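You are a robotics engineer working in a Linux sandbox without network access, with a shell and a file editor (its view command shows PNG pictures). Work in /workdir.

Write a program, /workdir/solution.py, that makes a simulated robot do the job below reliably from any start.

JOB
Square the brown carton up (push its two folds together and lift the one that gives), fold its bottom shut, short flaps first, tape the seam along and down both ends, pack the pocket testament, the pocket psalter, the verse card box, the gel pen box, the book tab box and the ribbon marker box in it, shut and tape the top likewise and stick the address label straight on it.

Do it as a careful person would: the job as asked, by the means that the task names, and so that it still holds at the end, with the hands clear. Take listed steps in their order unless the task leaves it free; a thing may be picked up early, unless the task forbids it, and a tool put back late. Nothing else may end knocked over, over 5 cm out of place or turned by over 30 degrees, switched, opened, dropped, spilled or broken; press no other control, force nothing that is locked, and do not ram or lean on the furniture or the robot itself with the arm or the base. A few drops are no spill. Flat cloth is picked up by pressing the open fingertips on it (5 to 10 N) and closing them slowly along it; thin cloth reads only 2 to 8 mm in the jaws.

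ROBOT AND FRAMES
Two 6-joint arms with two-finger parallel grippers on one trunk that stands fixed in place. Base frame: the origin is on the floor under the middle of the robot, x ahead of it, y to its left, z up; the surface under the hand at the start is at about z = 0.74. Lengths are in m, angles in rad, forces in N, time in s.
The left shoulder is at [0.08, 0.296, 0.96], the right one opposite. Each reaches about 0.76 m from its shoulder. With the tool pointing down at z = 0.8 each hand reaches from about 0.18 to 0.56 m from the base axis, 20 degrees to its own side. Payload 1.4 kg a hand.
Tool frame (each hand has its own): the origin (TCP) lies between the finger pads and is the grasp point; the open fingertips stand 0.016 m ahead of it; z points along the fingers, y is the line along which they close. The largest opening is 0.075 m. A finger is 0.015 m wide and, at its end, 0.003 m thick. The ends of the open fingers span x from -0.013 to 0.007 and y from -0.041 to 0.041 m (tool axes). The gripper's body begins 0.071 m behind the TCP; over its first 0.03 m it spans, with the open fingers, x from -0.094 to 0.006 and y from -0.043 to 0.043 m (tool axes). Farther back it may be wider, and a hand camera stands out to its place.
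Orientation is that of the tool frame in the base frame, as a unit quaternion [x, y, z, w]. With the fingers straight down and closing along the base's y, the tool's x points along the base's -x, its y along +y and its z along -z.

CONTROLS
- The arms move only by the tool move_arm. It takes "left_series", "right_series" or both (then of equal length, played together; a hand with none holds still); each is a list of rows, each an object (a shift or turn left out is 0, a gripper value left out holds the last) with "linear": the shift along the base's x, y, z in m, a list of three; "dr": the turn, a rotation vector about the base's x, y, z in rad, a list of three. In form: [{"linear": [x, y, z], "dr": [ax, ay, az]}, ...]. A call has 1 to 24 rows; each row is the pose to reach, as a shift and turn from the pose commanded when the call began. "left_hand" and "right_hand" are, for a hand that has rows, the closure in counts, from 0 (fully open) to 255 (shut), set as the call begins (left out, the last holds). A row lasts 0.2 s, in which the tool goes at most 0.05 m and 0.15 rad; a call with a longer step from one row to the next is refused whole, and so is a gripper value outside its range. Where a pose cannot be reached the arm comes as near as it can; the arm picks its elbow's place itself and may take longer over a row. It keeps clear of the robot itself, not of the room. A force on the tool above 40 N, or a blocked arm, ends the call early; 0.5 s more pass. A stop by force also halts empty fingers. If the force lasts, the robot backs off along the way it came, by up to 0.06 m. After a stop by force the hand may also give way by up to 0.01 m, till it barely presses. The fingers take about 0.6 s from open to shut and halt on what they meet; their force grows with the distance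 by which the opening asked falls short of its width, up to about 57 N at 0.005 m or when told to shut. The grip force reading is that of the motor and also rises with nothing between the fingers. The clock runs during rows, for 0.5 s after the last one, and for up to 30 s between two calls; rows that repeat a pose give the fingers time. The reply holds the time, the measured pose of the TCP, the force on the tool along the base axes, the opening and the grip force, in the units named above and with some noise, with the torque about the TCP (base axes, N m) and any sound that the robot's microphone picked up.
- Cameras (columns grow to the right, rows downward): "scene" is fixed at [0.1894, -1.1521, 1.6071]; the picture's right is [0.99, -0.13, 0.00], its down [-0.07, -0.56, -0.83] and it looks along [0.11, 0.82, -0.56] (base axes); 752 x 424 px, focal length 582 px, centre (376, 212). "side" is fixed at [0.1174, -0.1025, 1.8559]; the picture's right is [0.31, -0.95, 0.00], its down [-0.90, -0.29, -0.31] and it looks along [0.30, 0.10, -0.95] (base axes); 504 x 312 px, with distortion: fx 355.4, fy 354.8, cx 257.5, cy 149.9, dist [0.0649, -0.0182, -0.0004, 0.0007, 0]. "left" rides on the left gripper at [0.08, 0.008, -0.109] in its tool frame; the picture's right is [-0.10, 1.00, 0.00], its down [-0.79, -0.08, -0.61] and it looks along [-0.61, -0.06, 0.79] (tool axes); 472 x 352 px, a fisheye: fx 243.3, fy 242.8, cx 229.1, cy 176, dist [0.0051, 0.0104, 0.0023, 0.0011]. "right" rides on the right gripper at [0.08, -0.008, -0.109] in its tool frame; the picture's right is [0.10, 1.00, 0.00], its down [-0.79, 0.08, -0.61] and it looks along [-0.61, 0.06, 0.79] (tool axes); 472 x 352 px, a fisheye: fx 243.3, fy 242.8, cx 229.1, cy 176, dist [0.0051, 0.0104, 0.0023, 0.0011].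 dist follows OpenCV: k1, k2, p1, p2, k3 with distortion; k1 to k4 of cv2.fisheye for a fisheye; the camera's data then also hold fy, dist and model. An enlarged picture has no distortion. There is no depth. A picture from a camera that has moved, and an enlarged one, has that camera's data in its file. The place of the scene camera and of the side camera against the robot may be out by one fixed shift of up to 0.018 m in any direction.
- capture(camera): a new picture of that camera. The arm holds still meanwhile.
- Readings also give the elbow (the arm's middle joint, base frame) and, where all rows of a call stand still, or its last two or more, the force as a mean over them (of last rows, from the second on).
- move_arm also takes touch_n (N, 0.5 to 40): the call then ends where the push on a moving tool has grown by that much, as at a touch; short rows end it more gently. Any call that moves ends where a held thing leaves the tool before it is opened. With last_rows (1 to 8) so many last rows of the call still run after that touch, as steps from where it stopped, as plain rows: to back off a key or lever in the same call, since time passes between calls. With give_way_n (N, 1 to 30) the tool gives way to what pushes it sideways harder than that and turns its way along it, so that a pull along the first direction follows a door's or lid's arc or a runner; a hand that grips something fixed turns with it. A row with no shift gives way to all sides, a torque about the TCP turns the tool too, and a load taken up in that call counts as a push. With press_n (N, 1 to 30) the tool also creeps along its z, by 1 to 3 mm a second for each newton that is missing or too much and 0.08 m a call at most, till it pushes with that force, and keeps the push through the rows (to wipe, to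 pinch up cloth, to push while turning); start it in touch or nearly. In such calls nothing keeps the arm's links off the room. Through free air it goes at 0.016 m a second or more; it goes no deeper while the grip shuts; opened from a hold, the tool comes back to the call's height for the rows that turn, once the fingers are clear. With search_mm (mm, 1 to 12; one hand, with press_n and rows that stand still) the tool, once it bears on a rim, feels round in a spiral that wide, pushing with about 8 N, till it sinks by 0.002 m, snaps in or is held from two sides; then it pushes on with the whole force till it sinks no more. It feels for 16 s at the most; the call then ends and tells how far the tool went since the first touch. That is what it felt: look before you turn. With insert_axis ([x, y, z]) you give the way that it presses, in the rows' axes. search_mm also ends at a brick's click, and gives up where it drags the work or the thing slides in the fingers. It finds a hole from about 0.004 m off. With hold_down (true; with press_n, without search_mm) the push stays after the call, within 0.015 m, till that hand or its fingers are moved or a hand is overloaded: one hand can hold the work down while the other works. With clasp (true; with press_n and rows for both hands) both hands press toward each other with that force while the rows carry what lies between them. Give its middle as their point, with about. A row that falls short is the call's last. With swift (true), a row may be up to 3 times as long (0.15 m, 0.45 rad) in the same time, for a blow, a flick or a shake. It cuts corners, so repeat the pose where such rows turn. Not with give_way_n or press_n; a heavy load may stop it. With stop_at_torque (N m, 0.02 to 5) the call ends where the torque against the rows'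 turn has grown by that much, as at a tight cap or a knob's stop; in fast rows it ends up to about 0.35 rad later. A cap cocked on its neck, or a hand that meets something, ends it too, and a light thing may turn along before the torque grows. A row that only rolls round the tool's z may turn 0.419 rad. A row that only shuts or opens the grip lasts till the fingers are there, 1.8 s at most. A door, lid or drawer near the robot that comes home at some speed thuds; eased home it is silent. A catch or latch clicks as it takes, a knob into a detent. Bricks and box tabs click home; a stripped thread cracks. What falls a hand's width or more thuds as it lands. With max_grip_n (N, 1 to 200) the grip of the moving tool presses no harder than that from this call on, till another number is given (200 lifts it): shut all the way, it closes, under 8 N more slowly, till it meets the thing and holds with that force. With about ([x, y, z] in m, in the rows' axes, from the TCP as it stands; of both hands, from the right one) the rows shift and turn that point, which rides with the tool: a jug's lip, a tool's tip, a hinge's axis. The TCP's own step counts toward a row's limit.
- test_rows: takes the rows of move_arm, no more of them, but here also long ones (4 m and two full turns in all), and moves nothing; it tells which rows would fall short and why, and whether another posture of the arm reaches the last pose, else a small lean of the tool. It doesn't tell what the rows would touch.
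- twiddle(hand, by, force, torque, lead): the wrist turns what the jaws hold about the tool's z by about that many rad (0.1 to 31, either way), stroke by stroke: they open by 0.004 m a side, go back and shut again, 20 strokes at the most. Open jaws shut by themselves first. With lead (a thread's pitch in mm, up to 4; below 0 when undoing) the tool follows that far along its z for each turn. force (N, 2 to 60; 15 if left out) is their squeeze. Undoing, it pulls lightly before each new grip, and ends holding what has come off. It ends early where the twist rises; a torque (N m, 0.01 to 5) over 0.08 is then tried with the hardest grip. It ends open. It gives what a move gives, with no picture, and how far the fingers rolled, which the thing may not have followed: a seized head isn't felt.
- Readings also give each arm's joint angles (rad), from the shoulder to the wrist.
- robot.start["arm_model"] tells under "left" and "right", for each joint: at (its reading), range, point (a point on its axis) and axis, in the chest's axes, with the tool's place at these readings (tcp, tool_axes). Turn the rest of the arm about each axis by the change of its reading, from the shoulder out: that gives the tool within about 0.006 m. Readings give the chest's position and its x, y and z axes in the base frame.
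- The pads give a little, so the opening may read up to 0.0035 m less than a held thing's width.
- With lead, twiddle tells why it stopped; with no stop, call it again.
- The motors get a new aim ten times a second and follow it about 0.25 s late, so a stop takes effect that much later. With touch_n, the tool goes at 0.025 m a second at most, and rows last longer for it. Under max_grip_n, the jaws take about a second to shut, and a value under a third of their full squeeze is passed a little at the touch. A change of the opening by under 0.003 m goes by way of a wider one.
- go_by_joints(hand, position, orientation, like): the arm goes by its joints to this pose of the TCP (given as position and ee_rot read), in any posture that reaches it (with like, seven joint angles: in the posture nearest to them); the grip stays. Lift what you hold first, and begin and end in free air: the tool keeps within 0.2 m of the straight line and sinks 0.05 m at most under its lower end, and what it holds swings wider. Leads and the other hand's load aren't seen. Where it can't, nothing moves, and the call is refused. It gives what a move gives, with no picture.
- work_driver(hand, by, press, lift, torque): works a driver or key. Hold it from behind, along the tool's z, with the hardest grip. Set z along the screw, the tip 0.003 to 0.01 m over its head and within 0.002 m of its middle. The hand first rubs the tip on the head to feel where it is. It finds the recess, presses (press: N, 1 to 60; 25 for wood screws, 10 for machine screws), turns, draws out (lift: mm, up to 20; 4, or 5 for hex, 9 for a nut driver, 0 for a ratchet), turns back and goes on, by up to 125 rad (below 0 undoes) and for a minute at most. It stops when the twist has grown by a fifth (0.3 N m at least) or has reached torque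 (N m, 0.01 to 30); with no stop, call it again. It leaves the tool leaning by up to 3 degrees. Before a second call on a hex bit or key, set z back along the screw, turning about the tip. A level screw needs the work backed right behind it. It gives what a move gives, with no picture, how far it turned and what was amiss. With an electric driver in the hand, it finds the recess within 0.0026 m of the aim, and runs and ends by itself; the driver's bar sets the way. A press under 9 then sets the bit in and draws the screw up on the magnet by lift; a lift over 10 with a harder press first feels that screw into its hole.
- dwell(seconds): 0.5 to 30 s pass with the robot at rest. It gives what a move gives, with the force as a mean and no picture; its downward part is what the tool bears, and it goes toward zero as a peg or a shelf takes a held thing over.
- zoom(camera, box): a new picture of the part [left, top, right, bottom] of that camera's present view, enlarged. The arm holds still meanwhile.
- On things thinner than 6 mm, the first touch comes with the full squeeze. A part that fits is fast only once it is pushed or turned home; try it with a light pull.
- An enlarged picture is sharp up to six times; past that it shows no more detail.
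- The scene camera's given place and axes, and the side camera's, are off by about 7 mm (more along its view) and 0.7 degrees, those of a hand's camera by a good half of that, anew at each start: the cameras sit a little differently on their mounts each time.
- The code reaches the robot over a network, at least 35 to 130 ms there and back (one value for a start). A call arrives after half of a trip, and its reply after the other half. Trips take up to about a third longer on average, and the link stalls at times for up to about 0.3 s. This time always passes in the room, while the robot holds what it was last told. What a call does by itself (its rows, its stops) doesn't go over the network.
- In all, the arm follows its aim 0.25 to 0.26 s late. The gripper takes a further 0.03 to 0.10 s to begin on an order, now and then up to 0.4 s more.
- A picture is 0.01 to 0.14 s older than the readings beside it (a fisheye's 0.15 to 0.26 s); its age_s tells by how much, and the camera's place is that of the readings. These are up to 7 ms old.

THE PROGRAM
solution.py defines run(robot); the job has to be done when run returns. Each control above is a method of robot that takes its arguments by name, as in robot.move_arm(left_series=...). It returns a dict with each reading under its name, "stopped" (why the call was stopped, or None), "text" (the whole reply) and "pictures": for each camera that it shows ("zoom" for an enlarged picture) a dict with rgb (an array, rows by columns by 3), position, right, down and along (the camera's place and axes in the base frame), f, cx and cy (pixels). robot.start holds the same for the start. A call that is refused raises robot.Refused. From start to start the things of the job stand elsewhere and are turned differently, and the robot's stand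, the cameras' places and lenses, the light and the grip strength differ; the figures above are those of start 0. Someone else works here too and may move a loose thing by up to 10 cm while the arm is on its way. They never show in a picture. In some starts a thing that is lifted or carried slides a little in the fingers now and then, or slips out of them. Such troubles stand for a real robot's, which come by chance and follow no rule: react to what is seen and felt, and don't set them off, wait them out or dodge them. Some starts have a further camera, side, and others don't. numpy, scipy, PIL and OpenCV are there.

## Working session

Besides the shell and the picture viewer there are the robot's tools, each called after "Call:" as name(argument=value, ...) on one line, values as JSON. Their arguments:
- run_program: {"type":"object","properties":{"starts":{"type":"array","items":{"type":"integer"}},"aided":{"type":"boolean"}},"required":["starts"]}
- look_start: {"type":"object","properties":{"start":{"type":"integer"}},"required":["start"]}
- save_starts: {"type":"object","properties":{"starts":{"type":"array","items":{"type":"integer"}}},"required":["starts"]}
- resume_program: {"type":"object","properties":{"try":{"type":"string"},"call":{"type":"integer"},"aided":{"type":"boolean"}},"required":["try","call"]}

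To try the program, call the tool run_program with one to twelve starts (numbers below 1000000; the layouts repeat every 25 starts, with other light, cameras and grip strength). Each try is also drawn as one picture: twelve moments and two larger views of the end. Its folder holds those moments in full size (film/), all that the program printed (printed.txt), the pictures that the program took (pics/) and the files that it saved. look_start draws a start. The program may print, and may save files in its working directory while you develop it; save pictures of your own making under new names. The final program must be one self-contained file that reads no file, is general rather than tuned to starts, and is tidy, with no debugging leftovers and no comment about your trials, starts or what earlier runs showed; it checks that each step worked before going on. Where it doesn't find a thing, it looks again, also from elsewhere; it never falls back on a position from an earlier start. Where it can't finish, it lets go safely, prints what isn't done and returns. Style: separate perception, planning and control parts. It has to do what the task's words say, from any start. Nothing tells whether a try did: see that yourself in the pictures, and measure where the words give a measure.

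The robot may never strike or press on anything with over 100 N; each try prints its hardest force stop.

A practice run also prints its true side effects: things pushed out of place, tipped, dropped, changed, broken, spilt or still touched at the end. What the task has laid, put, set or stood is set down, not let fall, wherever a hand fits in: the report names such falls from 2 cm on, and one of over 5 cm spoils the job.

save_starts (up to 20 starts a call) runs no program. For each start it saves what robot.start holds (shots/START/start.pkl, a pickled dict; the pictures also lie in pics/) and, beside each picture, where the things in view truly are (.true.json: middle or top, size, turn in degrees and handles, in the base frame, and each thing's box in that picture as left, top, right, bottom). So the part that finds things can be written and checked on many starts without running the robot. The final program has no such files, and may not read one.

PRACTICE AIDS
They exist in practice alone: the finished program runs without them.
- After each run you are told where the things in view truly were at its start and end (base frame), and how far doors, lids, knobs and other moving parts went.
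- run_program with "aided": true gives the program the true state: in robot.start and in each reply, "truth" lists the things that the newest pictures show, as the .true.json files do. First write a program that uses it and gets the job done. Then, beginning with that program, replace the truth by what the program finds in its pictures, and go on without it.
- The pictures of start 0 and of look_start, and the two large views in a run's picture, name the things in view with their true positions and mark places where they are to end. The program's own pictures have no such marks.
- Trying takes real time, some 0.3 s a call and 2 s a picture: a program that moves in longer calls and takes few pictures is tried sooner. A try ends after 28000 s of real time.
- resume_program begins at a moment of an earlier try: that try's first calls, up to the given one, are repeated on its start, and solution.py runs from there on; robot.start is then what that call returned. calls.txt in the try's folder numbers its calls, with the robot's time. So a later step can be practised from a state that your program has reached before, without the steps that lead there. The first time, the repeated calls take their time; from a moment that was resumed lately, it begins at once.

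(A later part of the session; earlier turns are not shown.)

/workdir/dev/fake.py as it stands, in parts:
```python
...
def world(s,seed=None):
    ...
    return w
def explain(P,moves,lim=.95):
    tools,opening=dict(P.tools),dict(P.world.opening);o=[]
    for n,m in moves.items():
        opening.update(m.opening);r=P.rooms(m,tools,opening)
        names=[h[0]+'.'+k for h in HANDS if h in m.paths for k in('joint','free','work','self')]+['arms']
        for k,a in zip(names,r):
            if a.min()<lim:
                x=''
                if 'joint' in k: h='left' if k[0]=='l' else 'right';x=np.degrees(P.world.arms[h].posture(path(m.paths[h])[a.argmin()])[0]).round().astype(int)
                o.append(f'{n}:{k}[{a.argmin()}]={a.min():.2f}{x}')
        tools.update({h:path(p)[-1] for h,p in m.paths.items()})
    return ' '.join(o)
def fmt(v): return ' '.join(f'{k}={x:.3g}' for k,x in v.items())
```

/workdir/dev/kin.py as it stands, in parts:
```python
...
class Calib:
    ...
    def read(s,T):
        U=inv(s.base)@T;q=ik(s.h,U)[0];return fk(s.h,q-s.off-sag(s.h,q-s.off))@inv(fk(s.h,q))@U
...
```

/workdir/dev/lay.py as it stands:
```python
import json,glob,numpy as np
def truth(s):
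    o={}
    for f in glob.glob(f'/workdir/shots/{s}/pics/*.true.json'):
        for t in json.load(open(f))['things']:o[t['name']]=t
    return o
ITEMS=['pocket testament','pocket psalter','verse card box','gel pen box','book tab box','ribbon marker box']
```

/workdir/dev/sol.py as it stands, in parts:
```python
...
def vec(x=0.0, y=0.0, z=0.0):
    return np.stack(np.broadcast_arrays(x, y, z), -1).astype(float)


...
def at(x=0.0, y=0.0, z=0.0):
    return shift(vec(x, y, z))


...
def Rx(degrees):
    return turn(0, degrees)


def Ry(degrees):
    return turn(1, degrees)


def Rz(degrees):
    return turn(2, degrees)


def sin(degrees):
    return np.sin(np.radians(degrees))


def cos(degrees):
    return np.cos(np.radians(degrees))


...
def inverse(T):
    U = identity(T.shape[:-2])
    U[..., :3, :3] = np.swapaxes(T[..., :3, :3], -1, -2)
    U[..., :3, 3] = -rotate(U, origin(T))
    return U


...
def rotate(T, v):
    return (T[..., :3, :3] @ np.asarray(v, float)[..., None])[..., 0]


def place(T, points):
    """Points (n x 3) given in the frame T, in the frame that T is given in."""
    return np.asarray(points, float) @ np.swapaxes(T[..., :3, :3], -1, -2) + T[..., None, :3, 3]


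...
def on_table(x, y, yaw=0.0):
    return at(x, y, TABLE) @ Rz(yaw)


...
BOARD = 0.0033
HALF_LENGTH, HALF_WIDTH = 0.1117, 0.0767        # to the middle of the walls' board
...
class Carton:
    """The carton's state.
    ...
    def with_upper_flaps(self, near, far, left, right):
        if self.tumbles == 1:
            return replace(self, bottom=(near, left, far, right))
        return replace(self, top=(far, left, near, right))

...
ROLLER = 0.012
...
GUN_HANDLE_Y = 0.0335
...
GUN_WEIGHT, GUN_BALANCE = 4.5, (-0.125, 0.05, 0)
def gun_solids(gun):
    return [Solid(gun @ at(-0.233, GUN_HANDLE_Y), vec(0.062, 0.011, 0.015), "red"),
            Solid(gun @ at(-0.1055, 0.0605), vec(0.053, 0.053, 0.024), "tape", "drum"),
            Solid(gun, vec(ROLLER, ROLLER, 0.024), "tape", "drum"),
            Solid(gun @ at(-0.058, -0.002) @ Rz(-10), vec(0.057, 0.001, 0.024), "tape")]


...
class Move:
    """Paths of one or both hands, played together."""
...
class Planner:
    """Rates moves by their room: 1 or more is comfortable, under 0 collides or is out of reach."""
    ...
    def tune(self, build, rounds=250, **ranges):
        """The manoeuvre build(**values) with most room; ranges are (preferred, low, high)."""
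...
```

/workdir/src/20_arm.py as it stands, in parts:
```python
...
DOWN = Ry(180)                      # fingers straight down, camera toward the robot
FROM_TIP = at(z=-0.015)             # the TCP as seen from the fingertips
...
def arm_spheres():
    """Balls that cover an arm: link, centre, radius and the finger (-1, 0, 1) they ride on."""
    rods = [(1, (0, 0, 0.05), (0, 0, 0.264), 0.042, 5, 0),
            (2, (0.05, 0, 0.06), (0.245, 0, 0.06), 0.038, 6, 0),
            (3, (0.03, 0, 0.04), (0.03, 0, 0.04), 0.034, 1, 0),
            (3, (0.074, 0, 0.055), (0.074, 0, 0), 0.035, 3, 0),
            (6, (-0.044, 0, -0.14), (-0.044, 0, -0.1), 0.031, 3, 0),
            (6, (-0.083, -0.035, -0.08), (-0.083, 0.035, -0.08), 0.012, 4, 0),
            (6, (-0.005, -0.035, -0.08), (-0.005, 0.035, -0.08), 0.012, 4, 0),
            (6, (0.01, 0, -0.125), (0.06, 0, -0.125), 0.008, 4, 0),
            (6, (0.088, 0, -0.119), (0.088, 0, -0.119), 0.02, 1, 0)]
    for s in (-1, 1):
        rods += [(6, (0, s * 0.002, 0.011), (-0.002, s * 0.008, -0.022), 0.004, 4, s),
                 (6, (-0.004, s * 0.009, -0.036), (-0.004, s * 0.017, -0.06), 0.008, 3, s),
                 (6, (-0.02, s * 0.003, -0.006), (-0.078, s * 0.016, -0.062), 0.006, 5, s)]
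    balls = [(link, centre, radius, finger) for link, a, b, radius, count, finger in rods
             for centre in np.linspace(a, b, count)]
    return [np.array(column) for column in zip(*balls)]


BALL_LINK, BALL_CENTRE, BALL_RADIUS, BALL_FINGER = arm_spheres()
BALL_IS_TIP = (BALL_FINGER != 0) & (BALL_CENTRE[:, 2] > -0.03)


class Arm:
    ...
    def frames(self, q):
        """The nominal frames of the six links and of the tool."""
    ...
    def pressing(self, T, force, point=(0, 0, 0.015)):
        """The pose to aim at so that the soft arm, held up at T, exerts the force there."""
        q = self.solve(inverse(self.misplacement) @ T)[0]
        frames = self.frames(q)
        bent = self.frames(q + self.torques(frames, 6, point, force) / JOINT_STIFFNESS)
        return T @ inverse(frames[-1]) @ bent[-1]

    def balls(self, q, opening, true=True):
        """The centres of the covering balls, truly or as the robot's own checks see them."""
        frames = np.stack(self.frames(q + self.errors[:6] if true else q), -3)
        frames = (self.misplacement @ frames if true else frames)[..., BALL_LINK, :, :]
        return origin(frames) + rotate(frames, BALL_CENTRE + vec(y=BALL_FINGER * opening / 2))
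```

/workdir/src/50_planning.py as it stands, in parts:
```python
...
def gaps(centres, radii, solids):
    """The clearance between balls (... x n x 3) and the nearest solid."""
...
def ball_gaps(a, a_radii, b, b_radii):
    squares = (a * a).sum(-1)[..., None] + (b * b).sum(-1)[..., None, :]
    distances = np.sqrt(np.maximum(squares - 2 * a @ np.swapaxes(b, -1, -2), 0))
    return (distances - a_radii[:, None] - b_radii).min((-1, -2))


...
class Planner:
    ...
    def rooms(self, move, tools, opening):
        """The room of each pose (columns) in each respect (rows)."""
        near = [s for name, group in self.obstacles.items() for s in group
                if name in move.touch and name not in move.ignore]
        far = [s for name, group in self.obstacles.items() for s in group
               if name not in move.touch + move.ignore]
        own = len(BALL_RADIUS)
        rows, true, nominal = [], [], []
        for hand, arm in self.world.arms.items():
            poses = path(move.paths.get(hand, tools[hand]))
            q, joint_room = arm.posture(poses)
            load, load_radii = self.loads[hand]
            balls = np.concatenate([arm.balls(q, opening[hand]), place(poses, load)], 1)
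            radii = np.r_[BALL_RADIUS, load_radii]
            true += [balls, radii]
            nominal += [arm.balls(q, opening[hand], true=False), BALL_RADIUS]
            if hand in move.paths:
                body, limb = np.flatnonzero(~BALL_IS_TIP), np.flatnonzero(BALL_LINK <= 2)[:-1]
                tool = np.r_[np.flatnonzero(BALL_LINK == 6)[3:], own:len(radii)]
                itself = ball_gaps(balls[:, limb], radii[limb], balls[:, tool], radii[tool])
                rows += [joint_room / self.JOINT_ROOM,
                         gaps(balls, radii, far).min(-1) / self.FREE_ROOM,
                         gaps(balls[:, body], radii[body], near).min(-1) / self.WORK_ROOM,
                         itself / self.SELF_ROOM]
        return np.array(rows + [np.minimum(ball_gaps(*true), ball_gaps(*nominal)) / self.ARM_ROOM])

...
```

```bash
cd /workdir; python3 - <<'E'
s=open('src/20_arm.py').read()
s=s.replace("    rods = [(1, (0, 0, 0.05)","    rods = [(0, (0, 0, -0.04), (0.01, 0, 0), 0.052, 2, 0),\n            (1, (0, 0, 0.05)")
open('src/20_arm.py','w').write(s)
E
cat > src/54_plan_tape.py <<'E'
# ======================================================================================
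# Planning: the tape gun
# ======================================================================================

GRIP_ALONG = -0.245                 # where the handle is held
END_WALL = HALF_LENGTH + BOARD / 2


def gun_grip(pitch, along=0.0, across=0.0):
    """The tool in the gun's frame; at pitch 0 it points down on the lying gun."""
    return at(GRIP_ALONG + along, GUN_HANDLE_Y, across) @ Ry(-pitch) @ DOWN


def bearing_gun(world, gun, grip, force=(0, 0, 0), weight=GUN_WEIGHT):
    """What to aim at so that the held gun gets to a pose and its roller exerts the force."""
    arm, (roller, balance) = world.arms["right"], place(inverse(grip), [(0, 0, 0), GUN_BALANCE])
    return arm.pressing(arm.pressing(gun @ grip, (0, 0, weight), balance), force, roller)


def rolling(world, grip, stations, step=0.006, rest=0):
    """Lead the roller through stations (y, z, tilt, force y, force z) in the seam's plane."""
    mouth = world.carton.mouth
    y, z, tilt, force_y, force_z = np.array(stations, float).T
    gun = mouth @ at(0, y, z) @ Ry(90) @ Rz(tilt)
    aim = bearing_gun(world, gun, grip, rotate(mouth, vec(0, force_y, force_z)))
    return Move({"right": aim}, step, rest, touch=("carton",))


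def round_edge(side, angles, tilts, forces):
    """Stations on an end wall's upper edge; at angle 0 the roller is on top, at 90 on the wall."""
    return [(side * (END_WALL + ROLLER * sin(a)), ROLLER * cos(a), tilt,
             -side * force * sin(a), -force * cos(a))
            for a, tilt, force in zip(angles, tilts, forces)]


def strip_end(world, grip, stations, run_tilt, end_tilt):
    """From the seam over the right edge and down the wall, where the blade is tipped in."""
    wall = -END_WALL - ROLLER
    stations = (stations + [(0.01 - END_WALL, ROLLER, run_tilt, 0, -6)]
                + round_edge(-1, (0, 45, 90), np.linspace(run_tilt, end_tilt, 3), (4, 2.5, 2))
                + [(wall, -0.02, end_tilt, 3, 0), (wall, -0.055, end_tilt, 3, 0)])
    return {"lay": rolling(world, grip, stations, rest=1),
            "cut": rolling(world, grip, [(wall, -0.055, 32, 3.5, 0)], 0.012, rest=1),
            "off": rolling(world, grip, [(wall - 0.035, -0.045, 40, 0, 0),
                                         (wall - 0.035, 0.05, 45, 0, 0)], 0.02)}


def plan_tack(world, grip):
    """Two fingertips shut the long flaps while a short strip is laid toward the right."""
    mouth, left = world.carton.mouth, world.arms["left"]

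    def build(hold_y, hold_lean, start_y, run_tilt, end_tilt):
        def fingers(z, force):
            tool = mouth @ at(0, hold_y, z) @ Rx(-hold_lean) @ Rz(-90) @ DOWN @ FROM_TIP
            return left.pressing(tool, vec(z=-np.asarray(force)))

        return {"hover": Move({"left": fingers(0.085, 0)}, opening={"left": 0.066}),
                "hold": Move({"left": fingers([0.05, 0.025, 0], [0, 6, 12])}, 0.008, 1,
                             touch=("carton",)),
                "near": rolling(world, grip, [(start_y, 0.06, run_tilt, 0, 0)]),
                **strip_end(world, grip, [(start_y, ROLLER + 0.01, run_tilt, 0, 0),
                                          (start_y, ROLLER, run_tilt, 0, -6)], run_tilt, end_tilt)}

    shut = replace(world, carton=world.carton.with_upper_flaps(90, 90, 90, 90))
    return Planner(shut).tune(build, hold_y=(0.07, 0.04, 0.09), hold_lean=(35, 10, 55),
                              start_y=(-0.03, -0.06, 0), run_tilt=(45, 25, 60),
                              end_tilt=(68, 58, 85))


def plan_strip(world, grip):
    """The left hand steadies the carton while one strip is laid from wall to wall."""
    mouth, left = world.carton.mouth, world.arms["left"]
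    wall = END_WALL + ROLLER

    def build(hold_y, hold_yaw, hold_lean, start_tilt, run_tilt, end_tilt):
        spread = min(0.07, 0.024 / max(abs(sin(hold_yaw)), 0.1))

        def fingers(z, force):
            tool = mouth @ at(-0.058, hold_y, z) @ Rz(hold_yaw) @ Ry(-hold_lean) @ DOWN @ FROM_TIP
            return left.pressing(tool, vec(z=-np.asarray(force)))

        stations = ([(wall, -0.02, start_tilt, -2.5, 0)]
                    + round_edge(1, (90, 45, 0), [start_tilt] * 3, (1.5, 2, 4))
                    + [(END_WALL - 0.015, ROLLER, start_tilt + 5, 0, -6)])
        return {"hover": Move({"left": fingers(0.04, 0)}, opening={"left": spread}),
                "hold": Move({"left": fingers([0.01, 0], [0, 12])}, 0.008, 1, touch=("carton",)),
                "near": rolling(world, grip, [(0, 0.05, run_tilt, 0, 0),
                                              (wall + 0.02, 0.035, start_tilt + 10, 0, 0),
                                              (wall + 0.02, -0.048, start_tilt, 0, 0)], 0.02),
                "set": rolling(world, grip, [(wall, -0.048, start_tilt, -2.5, 0)], rest=2),
                **strip_end(world, grip, stations, run_tilt, end_tilt)}

    return Planner(world).tune(build, hold_y=(0.06, -0.02, 0.085), hold_yaw=(-25, -60, 10),
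                               hold_lean=(60, 35, 72), start_tilt=(15, 5, 25),
                               run_tilt=(45, 25, 60), end_tilt=(68, 58, 85))
E
cat > /tmp/t.py <<'E'
from fake import *
w=world(10);w.items={};w.gun=None;w.feeder=None;w.fixed=w.fixed[:3]
for be in (125,140,155):
 for tb in (1,3):
  for x,y,yaw in ((.33,-.05,10),(.38,-.1,10),(.38,0,10),(.38,-.05,0),(.38,-.05,20),(.44,-.05,10)):
    g=gun_grip(be);w.load['right']=gun_solids(inverse(g));w.aim['right']=w.arms['right'].frames(np.array([-.8,-.4,-.2,.6,0,0]))[-1]
    w.carton=Carton(on_table(x,y,yaw),tb,90,(90,)*4,(90*(tb==3),)*4)
    t=time.time();a=plan_tack(w,g);b=plan_strip(w,g)
    print(be,tb,x,y,yaw,f'{a.room:.2f} {b.room:.2f} {time.time()-t:.0f}s',np.array(list(b.values.values())).round(2),explain(Planner(w),b.moves,min(.9,b.room+.01)),'|',explain(Planner(w),a.moves,min(.9,a.room+.01)))
E
tools/py /tmp/t.py
```

```text
125 1 0.33 -0.05 10 -4.16 -4.16 6s [  0.08 -42.18  71.16  15.22  45.76  58.  ] off:r.joint[1]=-4.16[-32  25 -49 112 -58 -23] | off:r.joint[1]=-4.16[-32  25 -49 112 -58 -23]
125 1 0.38 -0.1 10 -6.13 -6.13 6s [  0.08 -11.03  64.86  14.98  45.7   58.  ] off:r.joint[1]=-6.13[-34  44 -76 123 -58 -27] | off:r.joint[1]=-6.13[-34  44 -76 123 -58 -27]
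125 1 0.38 0 10 -1.35 -1.35 6s [  0.08 -29.69  63.3   25.    45.    67.98] hover:l.free[0]=-1.35 hold:l.free[0]=-1.35 near:r.free[0]=-1.35 set:r.free[0]=-1.35 lay:r.free[0]=-1.35 cut:r.free[0]=-1.35 off:r.free[0]=-1.35 | hover:l.free[0]=-1.35 hold:l.free[0]=-1.35 near:r.free[0]=-1.35 lay:r.free[0]=-1.35 cut:r.free[0]=-1.35 off:r.free[0]=-1.35
125 1 0.38 -0.05 0 -1.35 -1.35 6s [  0.07 -22.77  63.68  22.8   44.49  60.54] hover:l.free[0]=-1.35 hold:l.free[0]=-1.35 near:r.free[0]=-1.35 set:r.free[0]=-1.35 lay:r.free[0]=-1.35 cut:r.free[0]=-1.35 off:r.free[0]=-1.35 | hover:l.free[0]=-1.35 hold:l.free[0]=-1.35 near:r.free[0]=-1.35 lay:r.free[0]=-1.35 cut:r.free[0]=-1.35 off:r.free[0]=-1.35
125 1 0.38 -0.05 20 -6.10 -6.10 6s [  0.08 -11.48  68.47  18.91  46.27  58.  ] lay:r.joint[8]=-6.10[-25  59 -76 123 -69 -29] | lay:r.joint[5]=-6.10[-25  59 -76 123 -69 -29]
125 1 0.44 -0.05 10 -3.40 -3.40 6s [  0.08 -24.02  62.65  24.4   45.56  58.  ] off:r.joint[1]=-3.40[-24  45 -76 108 -57 -10] | off:r.joint[1]=-3.40[-24  45 -76 108 -57 -10]
125 3 0.33 -0.05 10 -1.35 -1.35 6s [  0.08 -35.59  66.08  15.76  45.07  58.  ] hover:l.free[0]=-1.35 hold:l.free[0]=-1.35 near:r.free[0]=-1.35 set:r.free[0]=-1.35 lay:r.free[0]=-1.35 cut:r.free[0]=-1.35 off:r.free[0]=-1.35 | hover:l.free[0]=-1.35 hold:l.free[0]=-1.35 near:r.free[0]=-1.35 lay:r.free[0]=-1.35 cut:r.free[0]=-1.35 off:r.free[0]=-1.35
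125 3 0.38 -0.1 10 -2.61 -2.61 6s [  0.08 -11.03  64.99  15.69  45.16  58.  ] off:r.joint[1]=-2.61[-34  36 -48 103 -58 -27] | off:r.joint[1]=-2.61[-34  36 -48 103 -58 -27]
125 3 0.38 0 10 -1.35 -1.35 6s [  0.08 -30.86  64.49  15.75  44.6   68.17] hover:l.free[0]=-1.35 hold:l.free[0]=-1.35 near:r.free[0]=-1.35 set:r.free[0]=-1.35 lay:r.free[0]=-1.35 cut:r.free[0]=-1.35 off:r.free[0]=-1.35 | hover:l.free[0]=-1.35 hold:l.free[0]=-1.35 near:r.free[0]=-1.35 lay:r.free[0]=-1.35 cut:r.free[0]=-1.35 off:r.free[0]=-1.35
125 3 0.38 -0.05 0 -1.35 -1.35 6s [  0.07 -23.8   62.91  15.46  44.94  67.84] hover:l.free[0]=-1.35 hold:l.free[0]=-1.35 near:r.free[0]=-1.35 set:r.free[0]=-1.35 lay:r.free[0]=-1.35 cut:r.free[0]=-1.35 off:r.free[0]=-1.35 | hover:l.free[0]=-1.35 hold:l.free[0]=-1.35 near:r.free[0]=-1.35 lay:r.free[0]=-1.35 cut:r.free[0]=-1.35 off:r.free[0]=-1.35
125 3 0.38 -0.05 20 -4.22 -4.22 6s [  0.08 -15.17  67.42  16.74  43.99  58.  ] off:r.joint[1]=-4.22[-22  52 -76 112 -58 -24] | off:r.joint[1]=-4.22[-22  52 -76 112 -58 -24]
125 3 0.44 -0.05 10 -1.35 -1.35 6s [  0.08 -26.23  64.02  15.82  45.75  63.34] hover:l.free[0]=-1.35 hold:l.free[0]=-1.35 near:r.free[0]=-1.35 set:r.free[0]=-1.35 lay:r.free[0]=-1.35 cut:r.free[0]=-1.35 off:r.free[0]=-1.35 | hover:l.free[0]=-1.35 hold:l.free[0]=-1.35 near:r.free[0]=-1.35 lay:r.free[0]=-1.35 cut:r.free[0]=-1.35 off:r.free[0]=-1.35
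140 1 0.33 -0.05 10 -1.35 -1.35 6s [  0.08 -42.97  70.76  16.44  44.95  68.13] hover:l.free[0]=-1.35 hold:l.free[0]=-1.35 near:r.free[0]=-1.35 set:r.free[0]=-1.35 lay:r.free[0]=-1.35 cut:r.free[0]=-1.35 off:r.free[0]=-1.35 | hover:l.free[0]=-1.35 hold:l.free[0]=-1.35 near:r.free[0]=-1.35 lay:r.free[0]=-1.35 cut:r.free[0]=-1.35 off:r.free[0]=-1.35
140 1 0.38 -0.1 10 -1.35 -1.35 6s [  0.08 -36.69  71.33  16.01  45.53  67.83] hover:l.free[0]=-1.35 hold:l.free[0]=-1.35 near:r.free[0]=-1.35 set:r.free[0]=-1.35 lay:r.free[0]=-1.35 cut:r.free[0]=-1.35 off:r.free[0]=-1.35 | hover:l.free[0]=-1.35 hold:l.free[0]=-1.35 near:r.free[0]=-1.35 lay:r.free[0]=-1.35 cut:r.free[0]=-1.35 off:r.free[0]=-1.35
140 1 0.38 0 10 -1.35 -1.35 6s [  0.08 -32.24  72.    17.52  45.35  67.88] hover:l.free[0]=-1.35 hold:l.free[0]=-1.35 near:r.free[0]=-1.35 set:r.free[0]=-1.35 lay:r.free[0]=-1.35 cut:r.free[0]=-1.35 off:r.free[0]=-1.35 | hover:l.free[0]=-1.35 hold:l.free[0]=-1.35 near:r.free[0]=-1.35 lay:r.free[0]=-1.35 cut:r.free[0]=-1.35 off:r.free[0]=-1.35
140 1 0.38 -0.05 0 -1.35 -1.35 6s [  0.07 -25.19  72.    16.49  44.82  67.86] hover:l.free[0]=-1.35 hold:l.free[0]=-1.35 near:r.free[0]=-1.35 set:r.free[0]=-1.35 lay:r.free[0]=-1.35 cut:r.free[0]=-1.35 off:r.free[0]=-1.35 | hover:l.free[0]=-1.35 hold:l.free[0]=-1.35 near:r.free[0]=-1.35 lay:r.free[0]=-1.35 cut:r.free[0]=-1.35 off:r.free[0]=-1.35
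140 1 0.38 -0.05 20 -1.35 -1.35 6s [  0.08 -16.23  72.    17.11  44.7   67.98] hover:l.free[0]=-1.35 hold:l.free[0]=-1.35 near:r.free[0]=-1.35 set:r.free[0]=-1.35 lay:r.free[0]=-1.35 cut:r.free[0]=-1.35 off:r.free[0]=-1.35 | hover:l.free[0]=-1.35 hold:l.free[0]=-1.35 near:r.free[0]=-1.35 lay:r.free[0]=-1.35 cut:r.free[0]=-1.35 off:r.free[0]=-1.35
140 1 0.44 -0.05 10 -1.35 -1.35 6s [  0.08 -23.91  71.64  16.54  46.18  67.25] hover:l.free[0]=-1.35 hold:l.free[0]=-1.35 near:r.free[0]=-1.35 set:r.free[0]=-1.35 lay:r.free[0]=-1.35 cut:r.free[0]=-1.35 off:r.free[0]=-1.35 | hover:l.free[0]=-1.35 hold:l.free[0]=-1.35 near:r.free[0]=-1.35 lay:r.free[0]=-1.35 cut:r.free[0]=-1.35 off:r.free[0]=-1.35
140 3 0.33 -0.05 10 -1.35 -1.35 6s [  0.08 -43.78  71.67  15.9   45.72  67.8 ] hover:l.free[0]=-1.35 hold:l.free[0]=-1.35 near:r.free[0]=-1.35 set:r.free[0]=-1.35 lay:r.free[0]=-1.35 cut:r.free[0]=-1.35 off:r.free[0]=-1.35 | hover:l.free[0]=-1.35 hold:l.free[0]=-1.35 near:r.free[0]=-1.35 lay:r.free[0]=-1.35 cut:r.free[0]=-1.35 off:r.free[0]=-1.35
140 3 0.38 -0.1 10 -1.35 -1.35 6s [  0.08 -38.37  71.3   15.98  45.47  67.94] hover:l.free[0]=-1.35 hold:l.free[0]=-1.35 near:r.free[0]=-1.35 set:r.free[0]=-1.35 lay:r.free[0]=-1.35 cut:r.free[0]=-1.35 off:r.free[0]=-1.35 | hover:l.free[0]=-1.35 hold:l.free[0]=-1.35 near:r.free[0]=-1.35 lay:r.free[0]=-1.35 cut:r.free[0]=-1.35 off:r.free[0]=-1.35
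140 3 0.38 0 10 -1.35 -1.35 6s [  0.08 -28.85  72.    16.19  44.38  68.21] hover:l.free[0]=-1.35 hold:l.free[0]=-1.35 near:r.free[0]=-1.35 set:r.free[0]=-1.35 lay:r.free[0]=-1.35 cut:r.free[0]=-1.35 off:r.free[0]=-1.35 | hover:l.free[0]=-1.35 hold:l.free[0]=-1.35 near:r.free[0]=-1.35 lay:r.free[0]=-1.35 cut:r.free[0]=-1.35 off:r.free[0]=-1.35
140 3 0.38 -0.05 0 -1.35 -1.35 6s [  0.07 -24.79  72.    16.76  44.89  68.25] hover:l.free[0]=-1.35 hold:l.free[0]=-1.35 near:r.free[0]=-1.35 set:r.free[0]=-1.35 lay:r.free[0]=-1.35 cut:r.free[0]=-1.35 off:r.free[0]=-1.35 | hover:l.free[0]=-1.35 hold:l.free[0]=-1.35 near:r.free[0]=-1.35 lay:r.free[0]=-1.35 cut:r.free[0]=-1.35 off:r.free[0]=-1.35
140 3 0.38 -0.05 20 -1.35 -1.35 7s [  0.08 -16.99  72.    17.4   44.93  67.73] hover:l.free[0]=-1.35 hold:l.free[0]=-1.35 near:r.free[0]=-1.35 set:r.free[0]=-1.35 lay:r.free[0]=-1.35 cut:r.free[0]=-1.35 off:r.free[0]=-1.35 | hover:l.free[0]=-1.35 hold:l.free[0]=-1.35 near:r.free[0]=-1.35 lay:r.free[0]=-1.35 cut:r.free[0]=-1.35 off:r.free[0]=-1.35
140 3 0.44 -0.05 10 -1.35 -1.35 6s [  0.08 -24.65  71.63  15.41  45.73  67.25] hover:l.free[0]=-1.35 hold:l.free[0]=-1.35 near:r.free[0]=-1.35 set:r.free[0]=-1.35 lay:r.free[0]=-1.35 cut:r.free[0]=-1.35 off:r.free[0]=-1.35 | hover:l.free[0]=-1.35 hold:l.free[0]=-1.35 near:r.free[0]=-1.35 lay:r.free[0]=-1.35 cut:r.free[0]=-1.35 off:r.free[0]=-1.35
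155 1 0.33 -0.05 10 -1.35 -1.35 6s [  0.08 -55.5   72.    21.13  44.71  68.14] hover:l.free[0]=-1.35 hold:l.free[0]=-1.35 near:r.free[0]=-1.35 set:r.free[0]=-1.35 lay:r.free[0]=-1.35 cut:r.free[0]=-1.35 off:r.free[0]=-1.35 | hover:l.free[0]=-1.35 hold:l.free[0]=-1.35 near:r.free[0]=-1.35 lay:r.free[0]=-1.35 cut:r.free[0]=-1.35 off:r.free[0]=-1.35
155 1 0.38 -0.1 10 -1.35 -1.35 6s [  0.08 -53.7   72.    20.91  44.84  67.65] hover:l.free[0]=-1.35 hold:l.free[0]=-1.35 near:r.free[0]=-1.35 set:r.free[0]=-1.35 lay:r.free[0]=-1.35 cut:r.free[0]=-1.35 off:r.free[0]=-1.35 | hover:l.free[0]=-1.35 hold:l.free[0]=-1.35 near:r.free[0]=-1.35 lay:r.free[0]=-1.35 cut:r.free[0]=-1.35 off:r.free[0]=-1.35
155 1 0.38 0 10 -1.35 -1.35 6s [  0.08 -53.46  72.    20.73  44.7   68.21] hover:l.free[0]=-1.35 hold:l.free[0]=-1.35 near:r.free[0]=-1.35 set:r.free[0]=-1.35 lay:r.free[0]=-1.35 cut:r.free[0]=-1.35 off:r.free[0]=-1.35 | hover:l.free[0]=-1.35 hold:l.free[0]=-1.35 near:r.free[0]=-1.35 lay:r.free[0]=-1.35 cut:r.free[0]=-1.35 off:r.free[0]=-1.35
155 1 0.38 -0.05 0 -1.35 -1.35 6s [  0.08 -53.77  72.    20.01  45.2   67.76] hover:l.free[0]=-1.35 hold:l.free[0]=-1.35 near:r.free[0]=-1.35 set:r.free[0]=-1.35 lay:r.free[0]=-1.35 cut:r.free[0]=-1.35 off:r.free[0]=-1.35 | hover:l.free[0]=-1.35 hold:l.free[0]=-1.35 near:r.free[0]=-1.35 lay:r.free[0]=-1.35 cut:r.free[0]=-1.35 off:r.free[0]=-1.35
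155 1 0.38 -0.05 20 -1.35 -1.35 6s [  0.08 -54.9   72.    21.21  44.9   67.91] hover:l.free[0]=-1.35 hold:l.free[0]=-1.35 near:r.free[0]=-1.35 set:r.free[0]=-1.35 lay:r.free[0]=-1.35 cut:r.free[0]=-1.35 off:r.free[0]=-1.35 | hover:l.free[0]=-1.35 hold:l.free[0]=-1.35 near:r.free[0]=-1.35 lay:r.free[0]=-1.35 cut:r.free[0]=-1.35 off:r.free[0]=-1.35
155 1 0.44 -0.05 10 -1.35 -1.35 6s [  0.08 -51.96  72.    20.75  44.84  67.76] hover:l.free[0]=-1.35 hold:l.free[0]=-1.35 near:r.free[0]=-1.35 set:r.free[0]=-1.35 lay:r.free[0]=-1.35 cut:r.free[0]=-1.35 off:r.free[0]=-1.35 | hover:l.free[0]=-1.35 hold:l.free[0]=-1.35 near:r.free[0]=-1.35 lay:r.free[0]=-1.35 cut:r.free[0]=-1.35 off:r.free[0]=-1.35
155 3 0.33 -0.05 10 -1.35 -1.35 6s [  0.08 -43.83  72.    25.    44.55  67.8 ] hover:l.free[0]=-1.35 hold:l.free[0]=-1.35 near:r.free[0]=-1.35 set:r.free[0]=-1.35 lay:r.free[0]=-1.35 cut:r.free[0]=-1.35 off:r.free[0]=-1.35 | hover:l.free[0]=-1.35 hold:l.free[0]=-1.35 near:r.free[0]=-1.35 lay:r.free[0]=-1.35 cut:r.free[0]=-1.35 off:r.free[0]=-1.35
155 3 0.38 -0.1 10 -1.35 -1.35 6s [  0.08 -54.12  72.    21.35  44.47  67.84] hover:l.free[0]=-1.35 hold:l.free[0]=-1.35 near:r.free[0]=-1.35 set:r.free[0]=-1.35 lay:r.free[0]=-1.35 cut:r.free[0]=-1.35 off:r.free[0]=-1.35 | hover:l.free[0]=-1.35 hold:l.free[0]=-1.35 near:r.free[0]=-1.35 lay:r.free[0]=-1.35 cut:r.free[0]=-1.35 off:r.free[0]=-1.35
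155 3 0.38 0 10 -1.35 -1.35 6s [ 0.08 -9.65 72.   16.91 46.91 67.71] hover:l.free[0]=-1.35 hold:l.free[0]=-1.35 near:r.free[0]=-1.35 set:r.free[0]=-1.35 lay:r.free[0]=-1.35 cut:r.free[0]=-1.35 off:r.free[0]=-1.35 | hover:l.free[0]=-1.35 hold:l.free[0]=-1.35 near:r.free[0]=-1.35 lay:r.free[0]=-1.35 cut:r.free[0]=-1.35 off:r.free[0]=-1.35
155 3 0.38 -0.05 0 -1.35 -1.35 6s [  0.08 -54.15  72.    20.43  44.38  68.29] hover:l.free[0]=-1.35 hold:l.free[0]=-1.35 near:r.free[0]=-1.35 set:r.free[0]=-1.35 lay:r.free[0]=-1.35 cut:r.free[0]=-1.35 off:r.free[0]=-1.35 | hover:l.free[0]=-1.35 hold:l.free[0]=-1.35 near:r.free[0]=-1.35 lay:r.free[0]=-1.35 cut:r.free[0]=-1.35 off:r.free[0]=-1.35
155 3 0.38 -0.05 20 -1.35 -1.35 6s [  0.08 -54.99  72.    21.06  44.99  67.98] hover:l.free[0]=-1.35 hold:l.free[0]=-1.35 near:r.free[0]=-1.35 set:r.free[0]=-1.35 lay:r.free[0]=-1.35 cut:r.free[0]=-1.35 off:r.free[0]=-1.35 | hover:l.free[0]=-1.35 hold:l.free[0]=-1.35 near:r.free[0]=-1.35 lay:r.free[0]=-1.35 cut:r.free[0]=-1.35 off:r.free[0]=-1.35
155 3 0.44 -0.05 10 -1.35 -1.35 6s [  0.08 -51.7   72.    21.38  44.98  68.21] hover:l.free[0]=-1.35 hold:l.free[0]=-1.35 near:r.free[0]=-1.35 set:r.free[0]=-1.35 lay:r.free[0]=-1.35 cut:r.free[0]=-1.35 off:r.free[0]=-1.35 | hover:l.free[0]=-1.35 hold:l.free[0]=-1.35 near:r.free[0]=-1.35 lay:r.free[0]=-1.35 cut:r.free[0]=-1.35 off:r.free[0]=-1.35
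```

```bash
cd /workdir; python3 - <<'E'
s=open('src/50_planning.py').read()
s=s.replace("""                body, limb = np.flatnonzero(~BALL_IS_TIP), np.flatnonzero(BALL_LINK <= 2)[:-1]
                tool = np.r_[np.flatnonzero(BALL_LINK == 6)[3:], own:len(radii)]
                itself = ball_gaps(balls[:, limb], radii[limb], balls[:, tool], radii[tool])
                rows += [joint_room / self.JOINT_ROOM,
                         gaps(balls, radii, far).min(-1) / self.FREE_ROOM,
                         gaps(balls[:, body], radii[body], near).min(-1) / self.WORK_ROOM,
                         itself / self.SELF_ROOM]
""","""                held = np.arange(len(BALL_RADIUS), len(radii))
                whole, body, limb, tool = ((balls[:, part], radii[part]) for part in (
                    np.r_[MOVING_BALLS, held], BODY_BALLS, LIMB_BALLS, np.r_[TOOL_BALLS, held]))
                rows += [joint_room / self.JOINT_ROOM,
                         gaps(*whole, far).min(-1) / self.FREE_ROOM,
                         gaps(*body, near).min(-1) / self.WORK_ROOM,
                         ball_gaps(*limb, *tool) / self.SELF_ROOM]
""").replace("        own = len(BALL_RADIUS)\n","")
open('src/50_planning.py','w').write(s)
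s=open('src/20_arm.py').read()
s=s.replace("BALL_IS_TIP = (BALL_FINGER != 0) & (BALL_CENTRE[:, 2] > -0.03)\n","""MOVING_BALLS = np.flatnonzero(BALL_LINK > 0)
BODY_BALLS = np.flatnonzero((BALL_LINK > 0) & ((BALL_FINGER == 0) | (BALL_CENTRE[:, 2] < -0.03)))
LIMB_BALLS = np.flatnonzero(BALL_LINK <= 2)[:-1]
TOOL_BALLS = np.flatnonzero(BALL_LINK == 6)[3:]
""")
open('src/20_arm.py','w').write(s)
s=open('src/54_plan_tape.py').read()
s=s.replace("""[(wall - 0.035, -0.045, 40, 0, 0),
                                         (wall - 0.035, 0.05, 45, 0, 0)]""","""[(wall - 0.03, -0.05, 35, 0, 0),
                                         (wall - 0.025, 0.03, 45, 0, 0)]""")
open('src/54_plan_tape.py','w').write(s)
s=open('dev/fake.py').read()
s=s.replace("return ' '.join(o)\ndef","return ' '.join(o[:n_])\ndef").replace("lim=.95)","lim=.95,n_=2)")
open('dev/fake.py','w').write(s)
E
sed -i 's/for be in (125,140,155)/for be in (135,150,165)/; s/for tb in (1,3)/for tb in (int(sys.argv[1]),)/' /tmp/t.py; (tools/py /tmp/t.py 1 > /tmp/o1 &  sleep 1; tools/py /tmp/t.py 3 > /tmp/o2; wait); cat /tmp/o1 /tmp/o2 | cut -c1-200
```

```text
135 1 0.33 -0.05 10 1.30 0.25 4s [  0.05 -60.    72.    15.31  47.18  63.54] hold:l.free[1]=0.25 | 
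135 1 0.38 -0.1 10 -0.37 -0.37 6s [  0.08 -41.8   72.    14.92  45.    58.  ] off:r.joint[1]=-0.37[-35  25 -40  90 -62 -14] | off:r.joint[1]=-0.37[-35  25 -40  90 -62 -14]
135 1 0.38 0 10 1.19 0.87 3s [  0.07 -47.23  69.26  20.41  44.61  68.46] lay:arms[3]=0.87 | 
135 1 0.38 -0.05 0 1.17 1.03 0s [  0.08 -26.53  69.84  22.55  49.5   58.  ]  | 
135 1 0.38 -0.05 20 -1.41 -1.41 6s [  0.07 -58.59  72.    17.69  45.71  58.  ] off:r.joint[1]=-1.41[-23  39 -64  96 -62 -11] | off:r.joint[1]=-1.41[-23  39 -64  96 -62 -11]
135 1 0.44 -0.05 10 1.15 0.99 0s [  0.08 -26.53  69.84  22.55  49.5   58.  ]  | 
150 1 0.33 -0.05 10 1.11 -0.26 3s [ 0.03 -2.49 55.96 13.45 44.6  68.4 ] lay:arms[3]=-0.26 | 
150 1 0.38 -0.1 10 1.08 0.90 4s [  0.08 -49.47  72.    19.42  44.75  68.1 ] lay:arms[3]=0.90 | 
150 1 0.38 0 10 1.23 0.99 1s [  0.08 -49.77  72.    20.82  49.49  63.11]  | 
150 1 0.38 -0.05 0 1.20 1.01 1s [  0.08 -50.46  72.    19.94  49.5   65.31]  | 
150 1 0.38 -0.05 20 1.29 0.71 3s [  0.08 -60.    72.    21.36  44.74  67.67] lay:arms[4]=0.71 | 
150 1 0.44 -0.05 10 1.26 0.99 1s [  0.08 -50.46  72.    19.94  49.5   65.31]  | 
165 1 0.33 -0.05 10 1.29 -0.04 4s [ 0.08 -8.19 56.97 17.33 45.83 63.9 ] lay:arms[3]=-0.04 | 
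165 1 0.38 -0.1 10 1.31 0.89 4s [  0.08 -57.86  72.    24.61  44.62  67.79] near:arms[2]=0.89 lay:arms[3]=0.89 | 
165 1 0.38 0 10 1.20 0.71 4s [ -0.02 -12.56  72.    17.59  45.43  67.17] lay:arms[3]=0.71 | 
165 1 0.38 -0.05 0 1.15 0.79 3s [  0.   -16.32  72.    10.4   45.02  68.34] lay:arms[4]=0.79 | 
165 1 0.38 -0.05 20 1.34 0.28 4s [ 0.02 -0.84 72.   23.37 46.65 68.01] lay:arms[4]=0.28 | 
165 1 0.44 -0.05 10 1.25 0.84 3s [ 0.04  0.59 72.   10.48 46.41 68.14] lay:arms[4]=0.84 | 
135 3 0.33 -0.05 10 1.23 0.68 3s [  0.07 -60.    70.15  25.    46.44  67.85] lay:arms[4]=0.68 | 
135 3 0.38 -0.1 10 1.27 0.86 3s [  0.08 -36.79  69.1   14.91  43.94  66.03] lay:arms[3]=0.86 | 
135 3 0.38 0 10 1.22 0.91 3s [  0.08 -34.08  70.65  15.14  44.97  68.11]  | 
135 3 0.38 -0.05 0 1.20 1.06 0s [  0.08 -25.    72.    15.    49.5   58.  ]  | 
135 3 0.38 -0.05 20 0.99 0.73 4s [  0.08 -52.03  70.19  17.89  45.53  67.44] lay:arms[4]=0.73 | 
135 3 0.44 -0.05 10 1.19 0.99 0s [  0.08 -25.    72.    15.    49.5   58.  ]  | 
150 3 0.33 -0.05 10 1.11 0.65 4s [  0.07 -60.    70.36  25.    45.6   66.68] lay:arms[4]=0.65 | 
150 3 0.38 -0.1 10 1.08 0.89 3s [  0.08 -50.36  72.    19.34  44.34  67.8 ] lay:arms[3]=0.89 | 
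150 3 0.38 0 10 1.25 0.73 3s [  0.07 -35.69  71.86  25.    45.06  67.86] near:arms[2]=0.73 | 
150 3 0.38 -0.05 0 1.22 0.97 1s [  0.08 -50.46  72.    19.94  49.5   65.31]  | 
150 3 0.38 -0.05 20 1.32 0.75 3s [  0.08 -53.69  70.75  20.75  44.98  68.19] lay:arms[4]=0.75 | 
150 3 0.44 -0.05 10 1.29 0.95 1s [  0.08 -45.36  72.    20.94  46.99  68.7 ]  | 
165 3 0.33 -0.05 10 1.32 0.58 4s [  0.07 -60.    70.29  25.    45.44  67.71] near:arms[2]=0.58 | 
165 3 0.38 -0.1 10 1.34 0.63 3s [ 0.03 -6.8  72.   19.85 46.06 67.87] set:arms[0]=0.64 lay:arms[4]=0.63 | 
165 3 0.38 0 10 1.22 0.58 3s [ 0.05 -9.95 71.63 14.04 44.61 68.47] set:arms[0]=0.58 | 
165 3 0.38 -0.05 0 1.17 0.74 3s [  0.03 -12.84  72.    15.02  44.86  67.61] set:arms[0]=0.75 lay:arms[4]=0.74 | 
165 3 0.38 -0.05 20 1.36 0.77 4s [  0.08 -57.39  72.    25.    44.36  67.99] lay:arms[3]=0.77 | 
165 3 0.44 -0.05 10 1.28 0.68 3s [ 0.02 -5.24 72.   16.43 45.69 67.92] lay:arms[4]=0.68 | 
```

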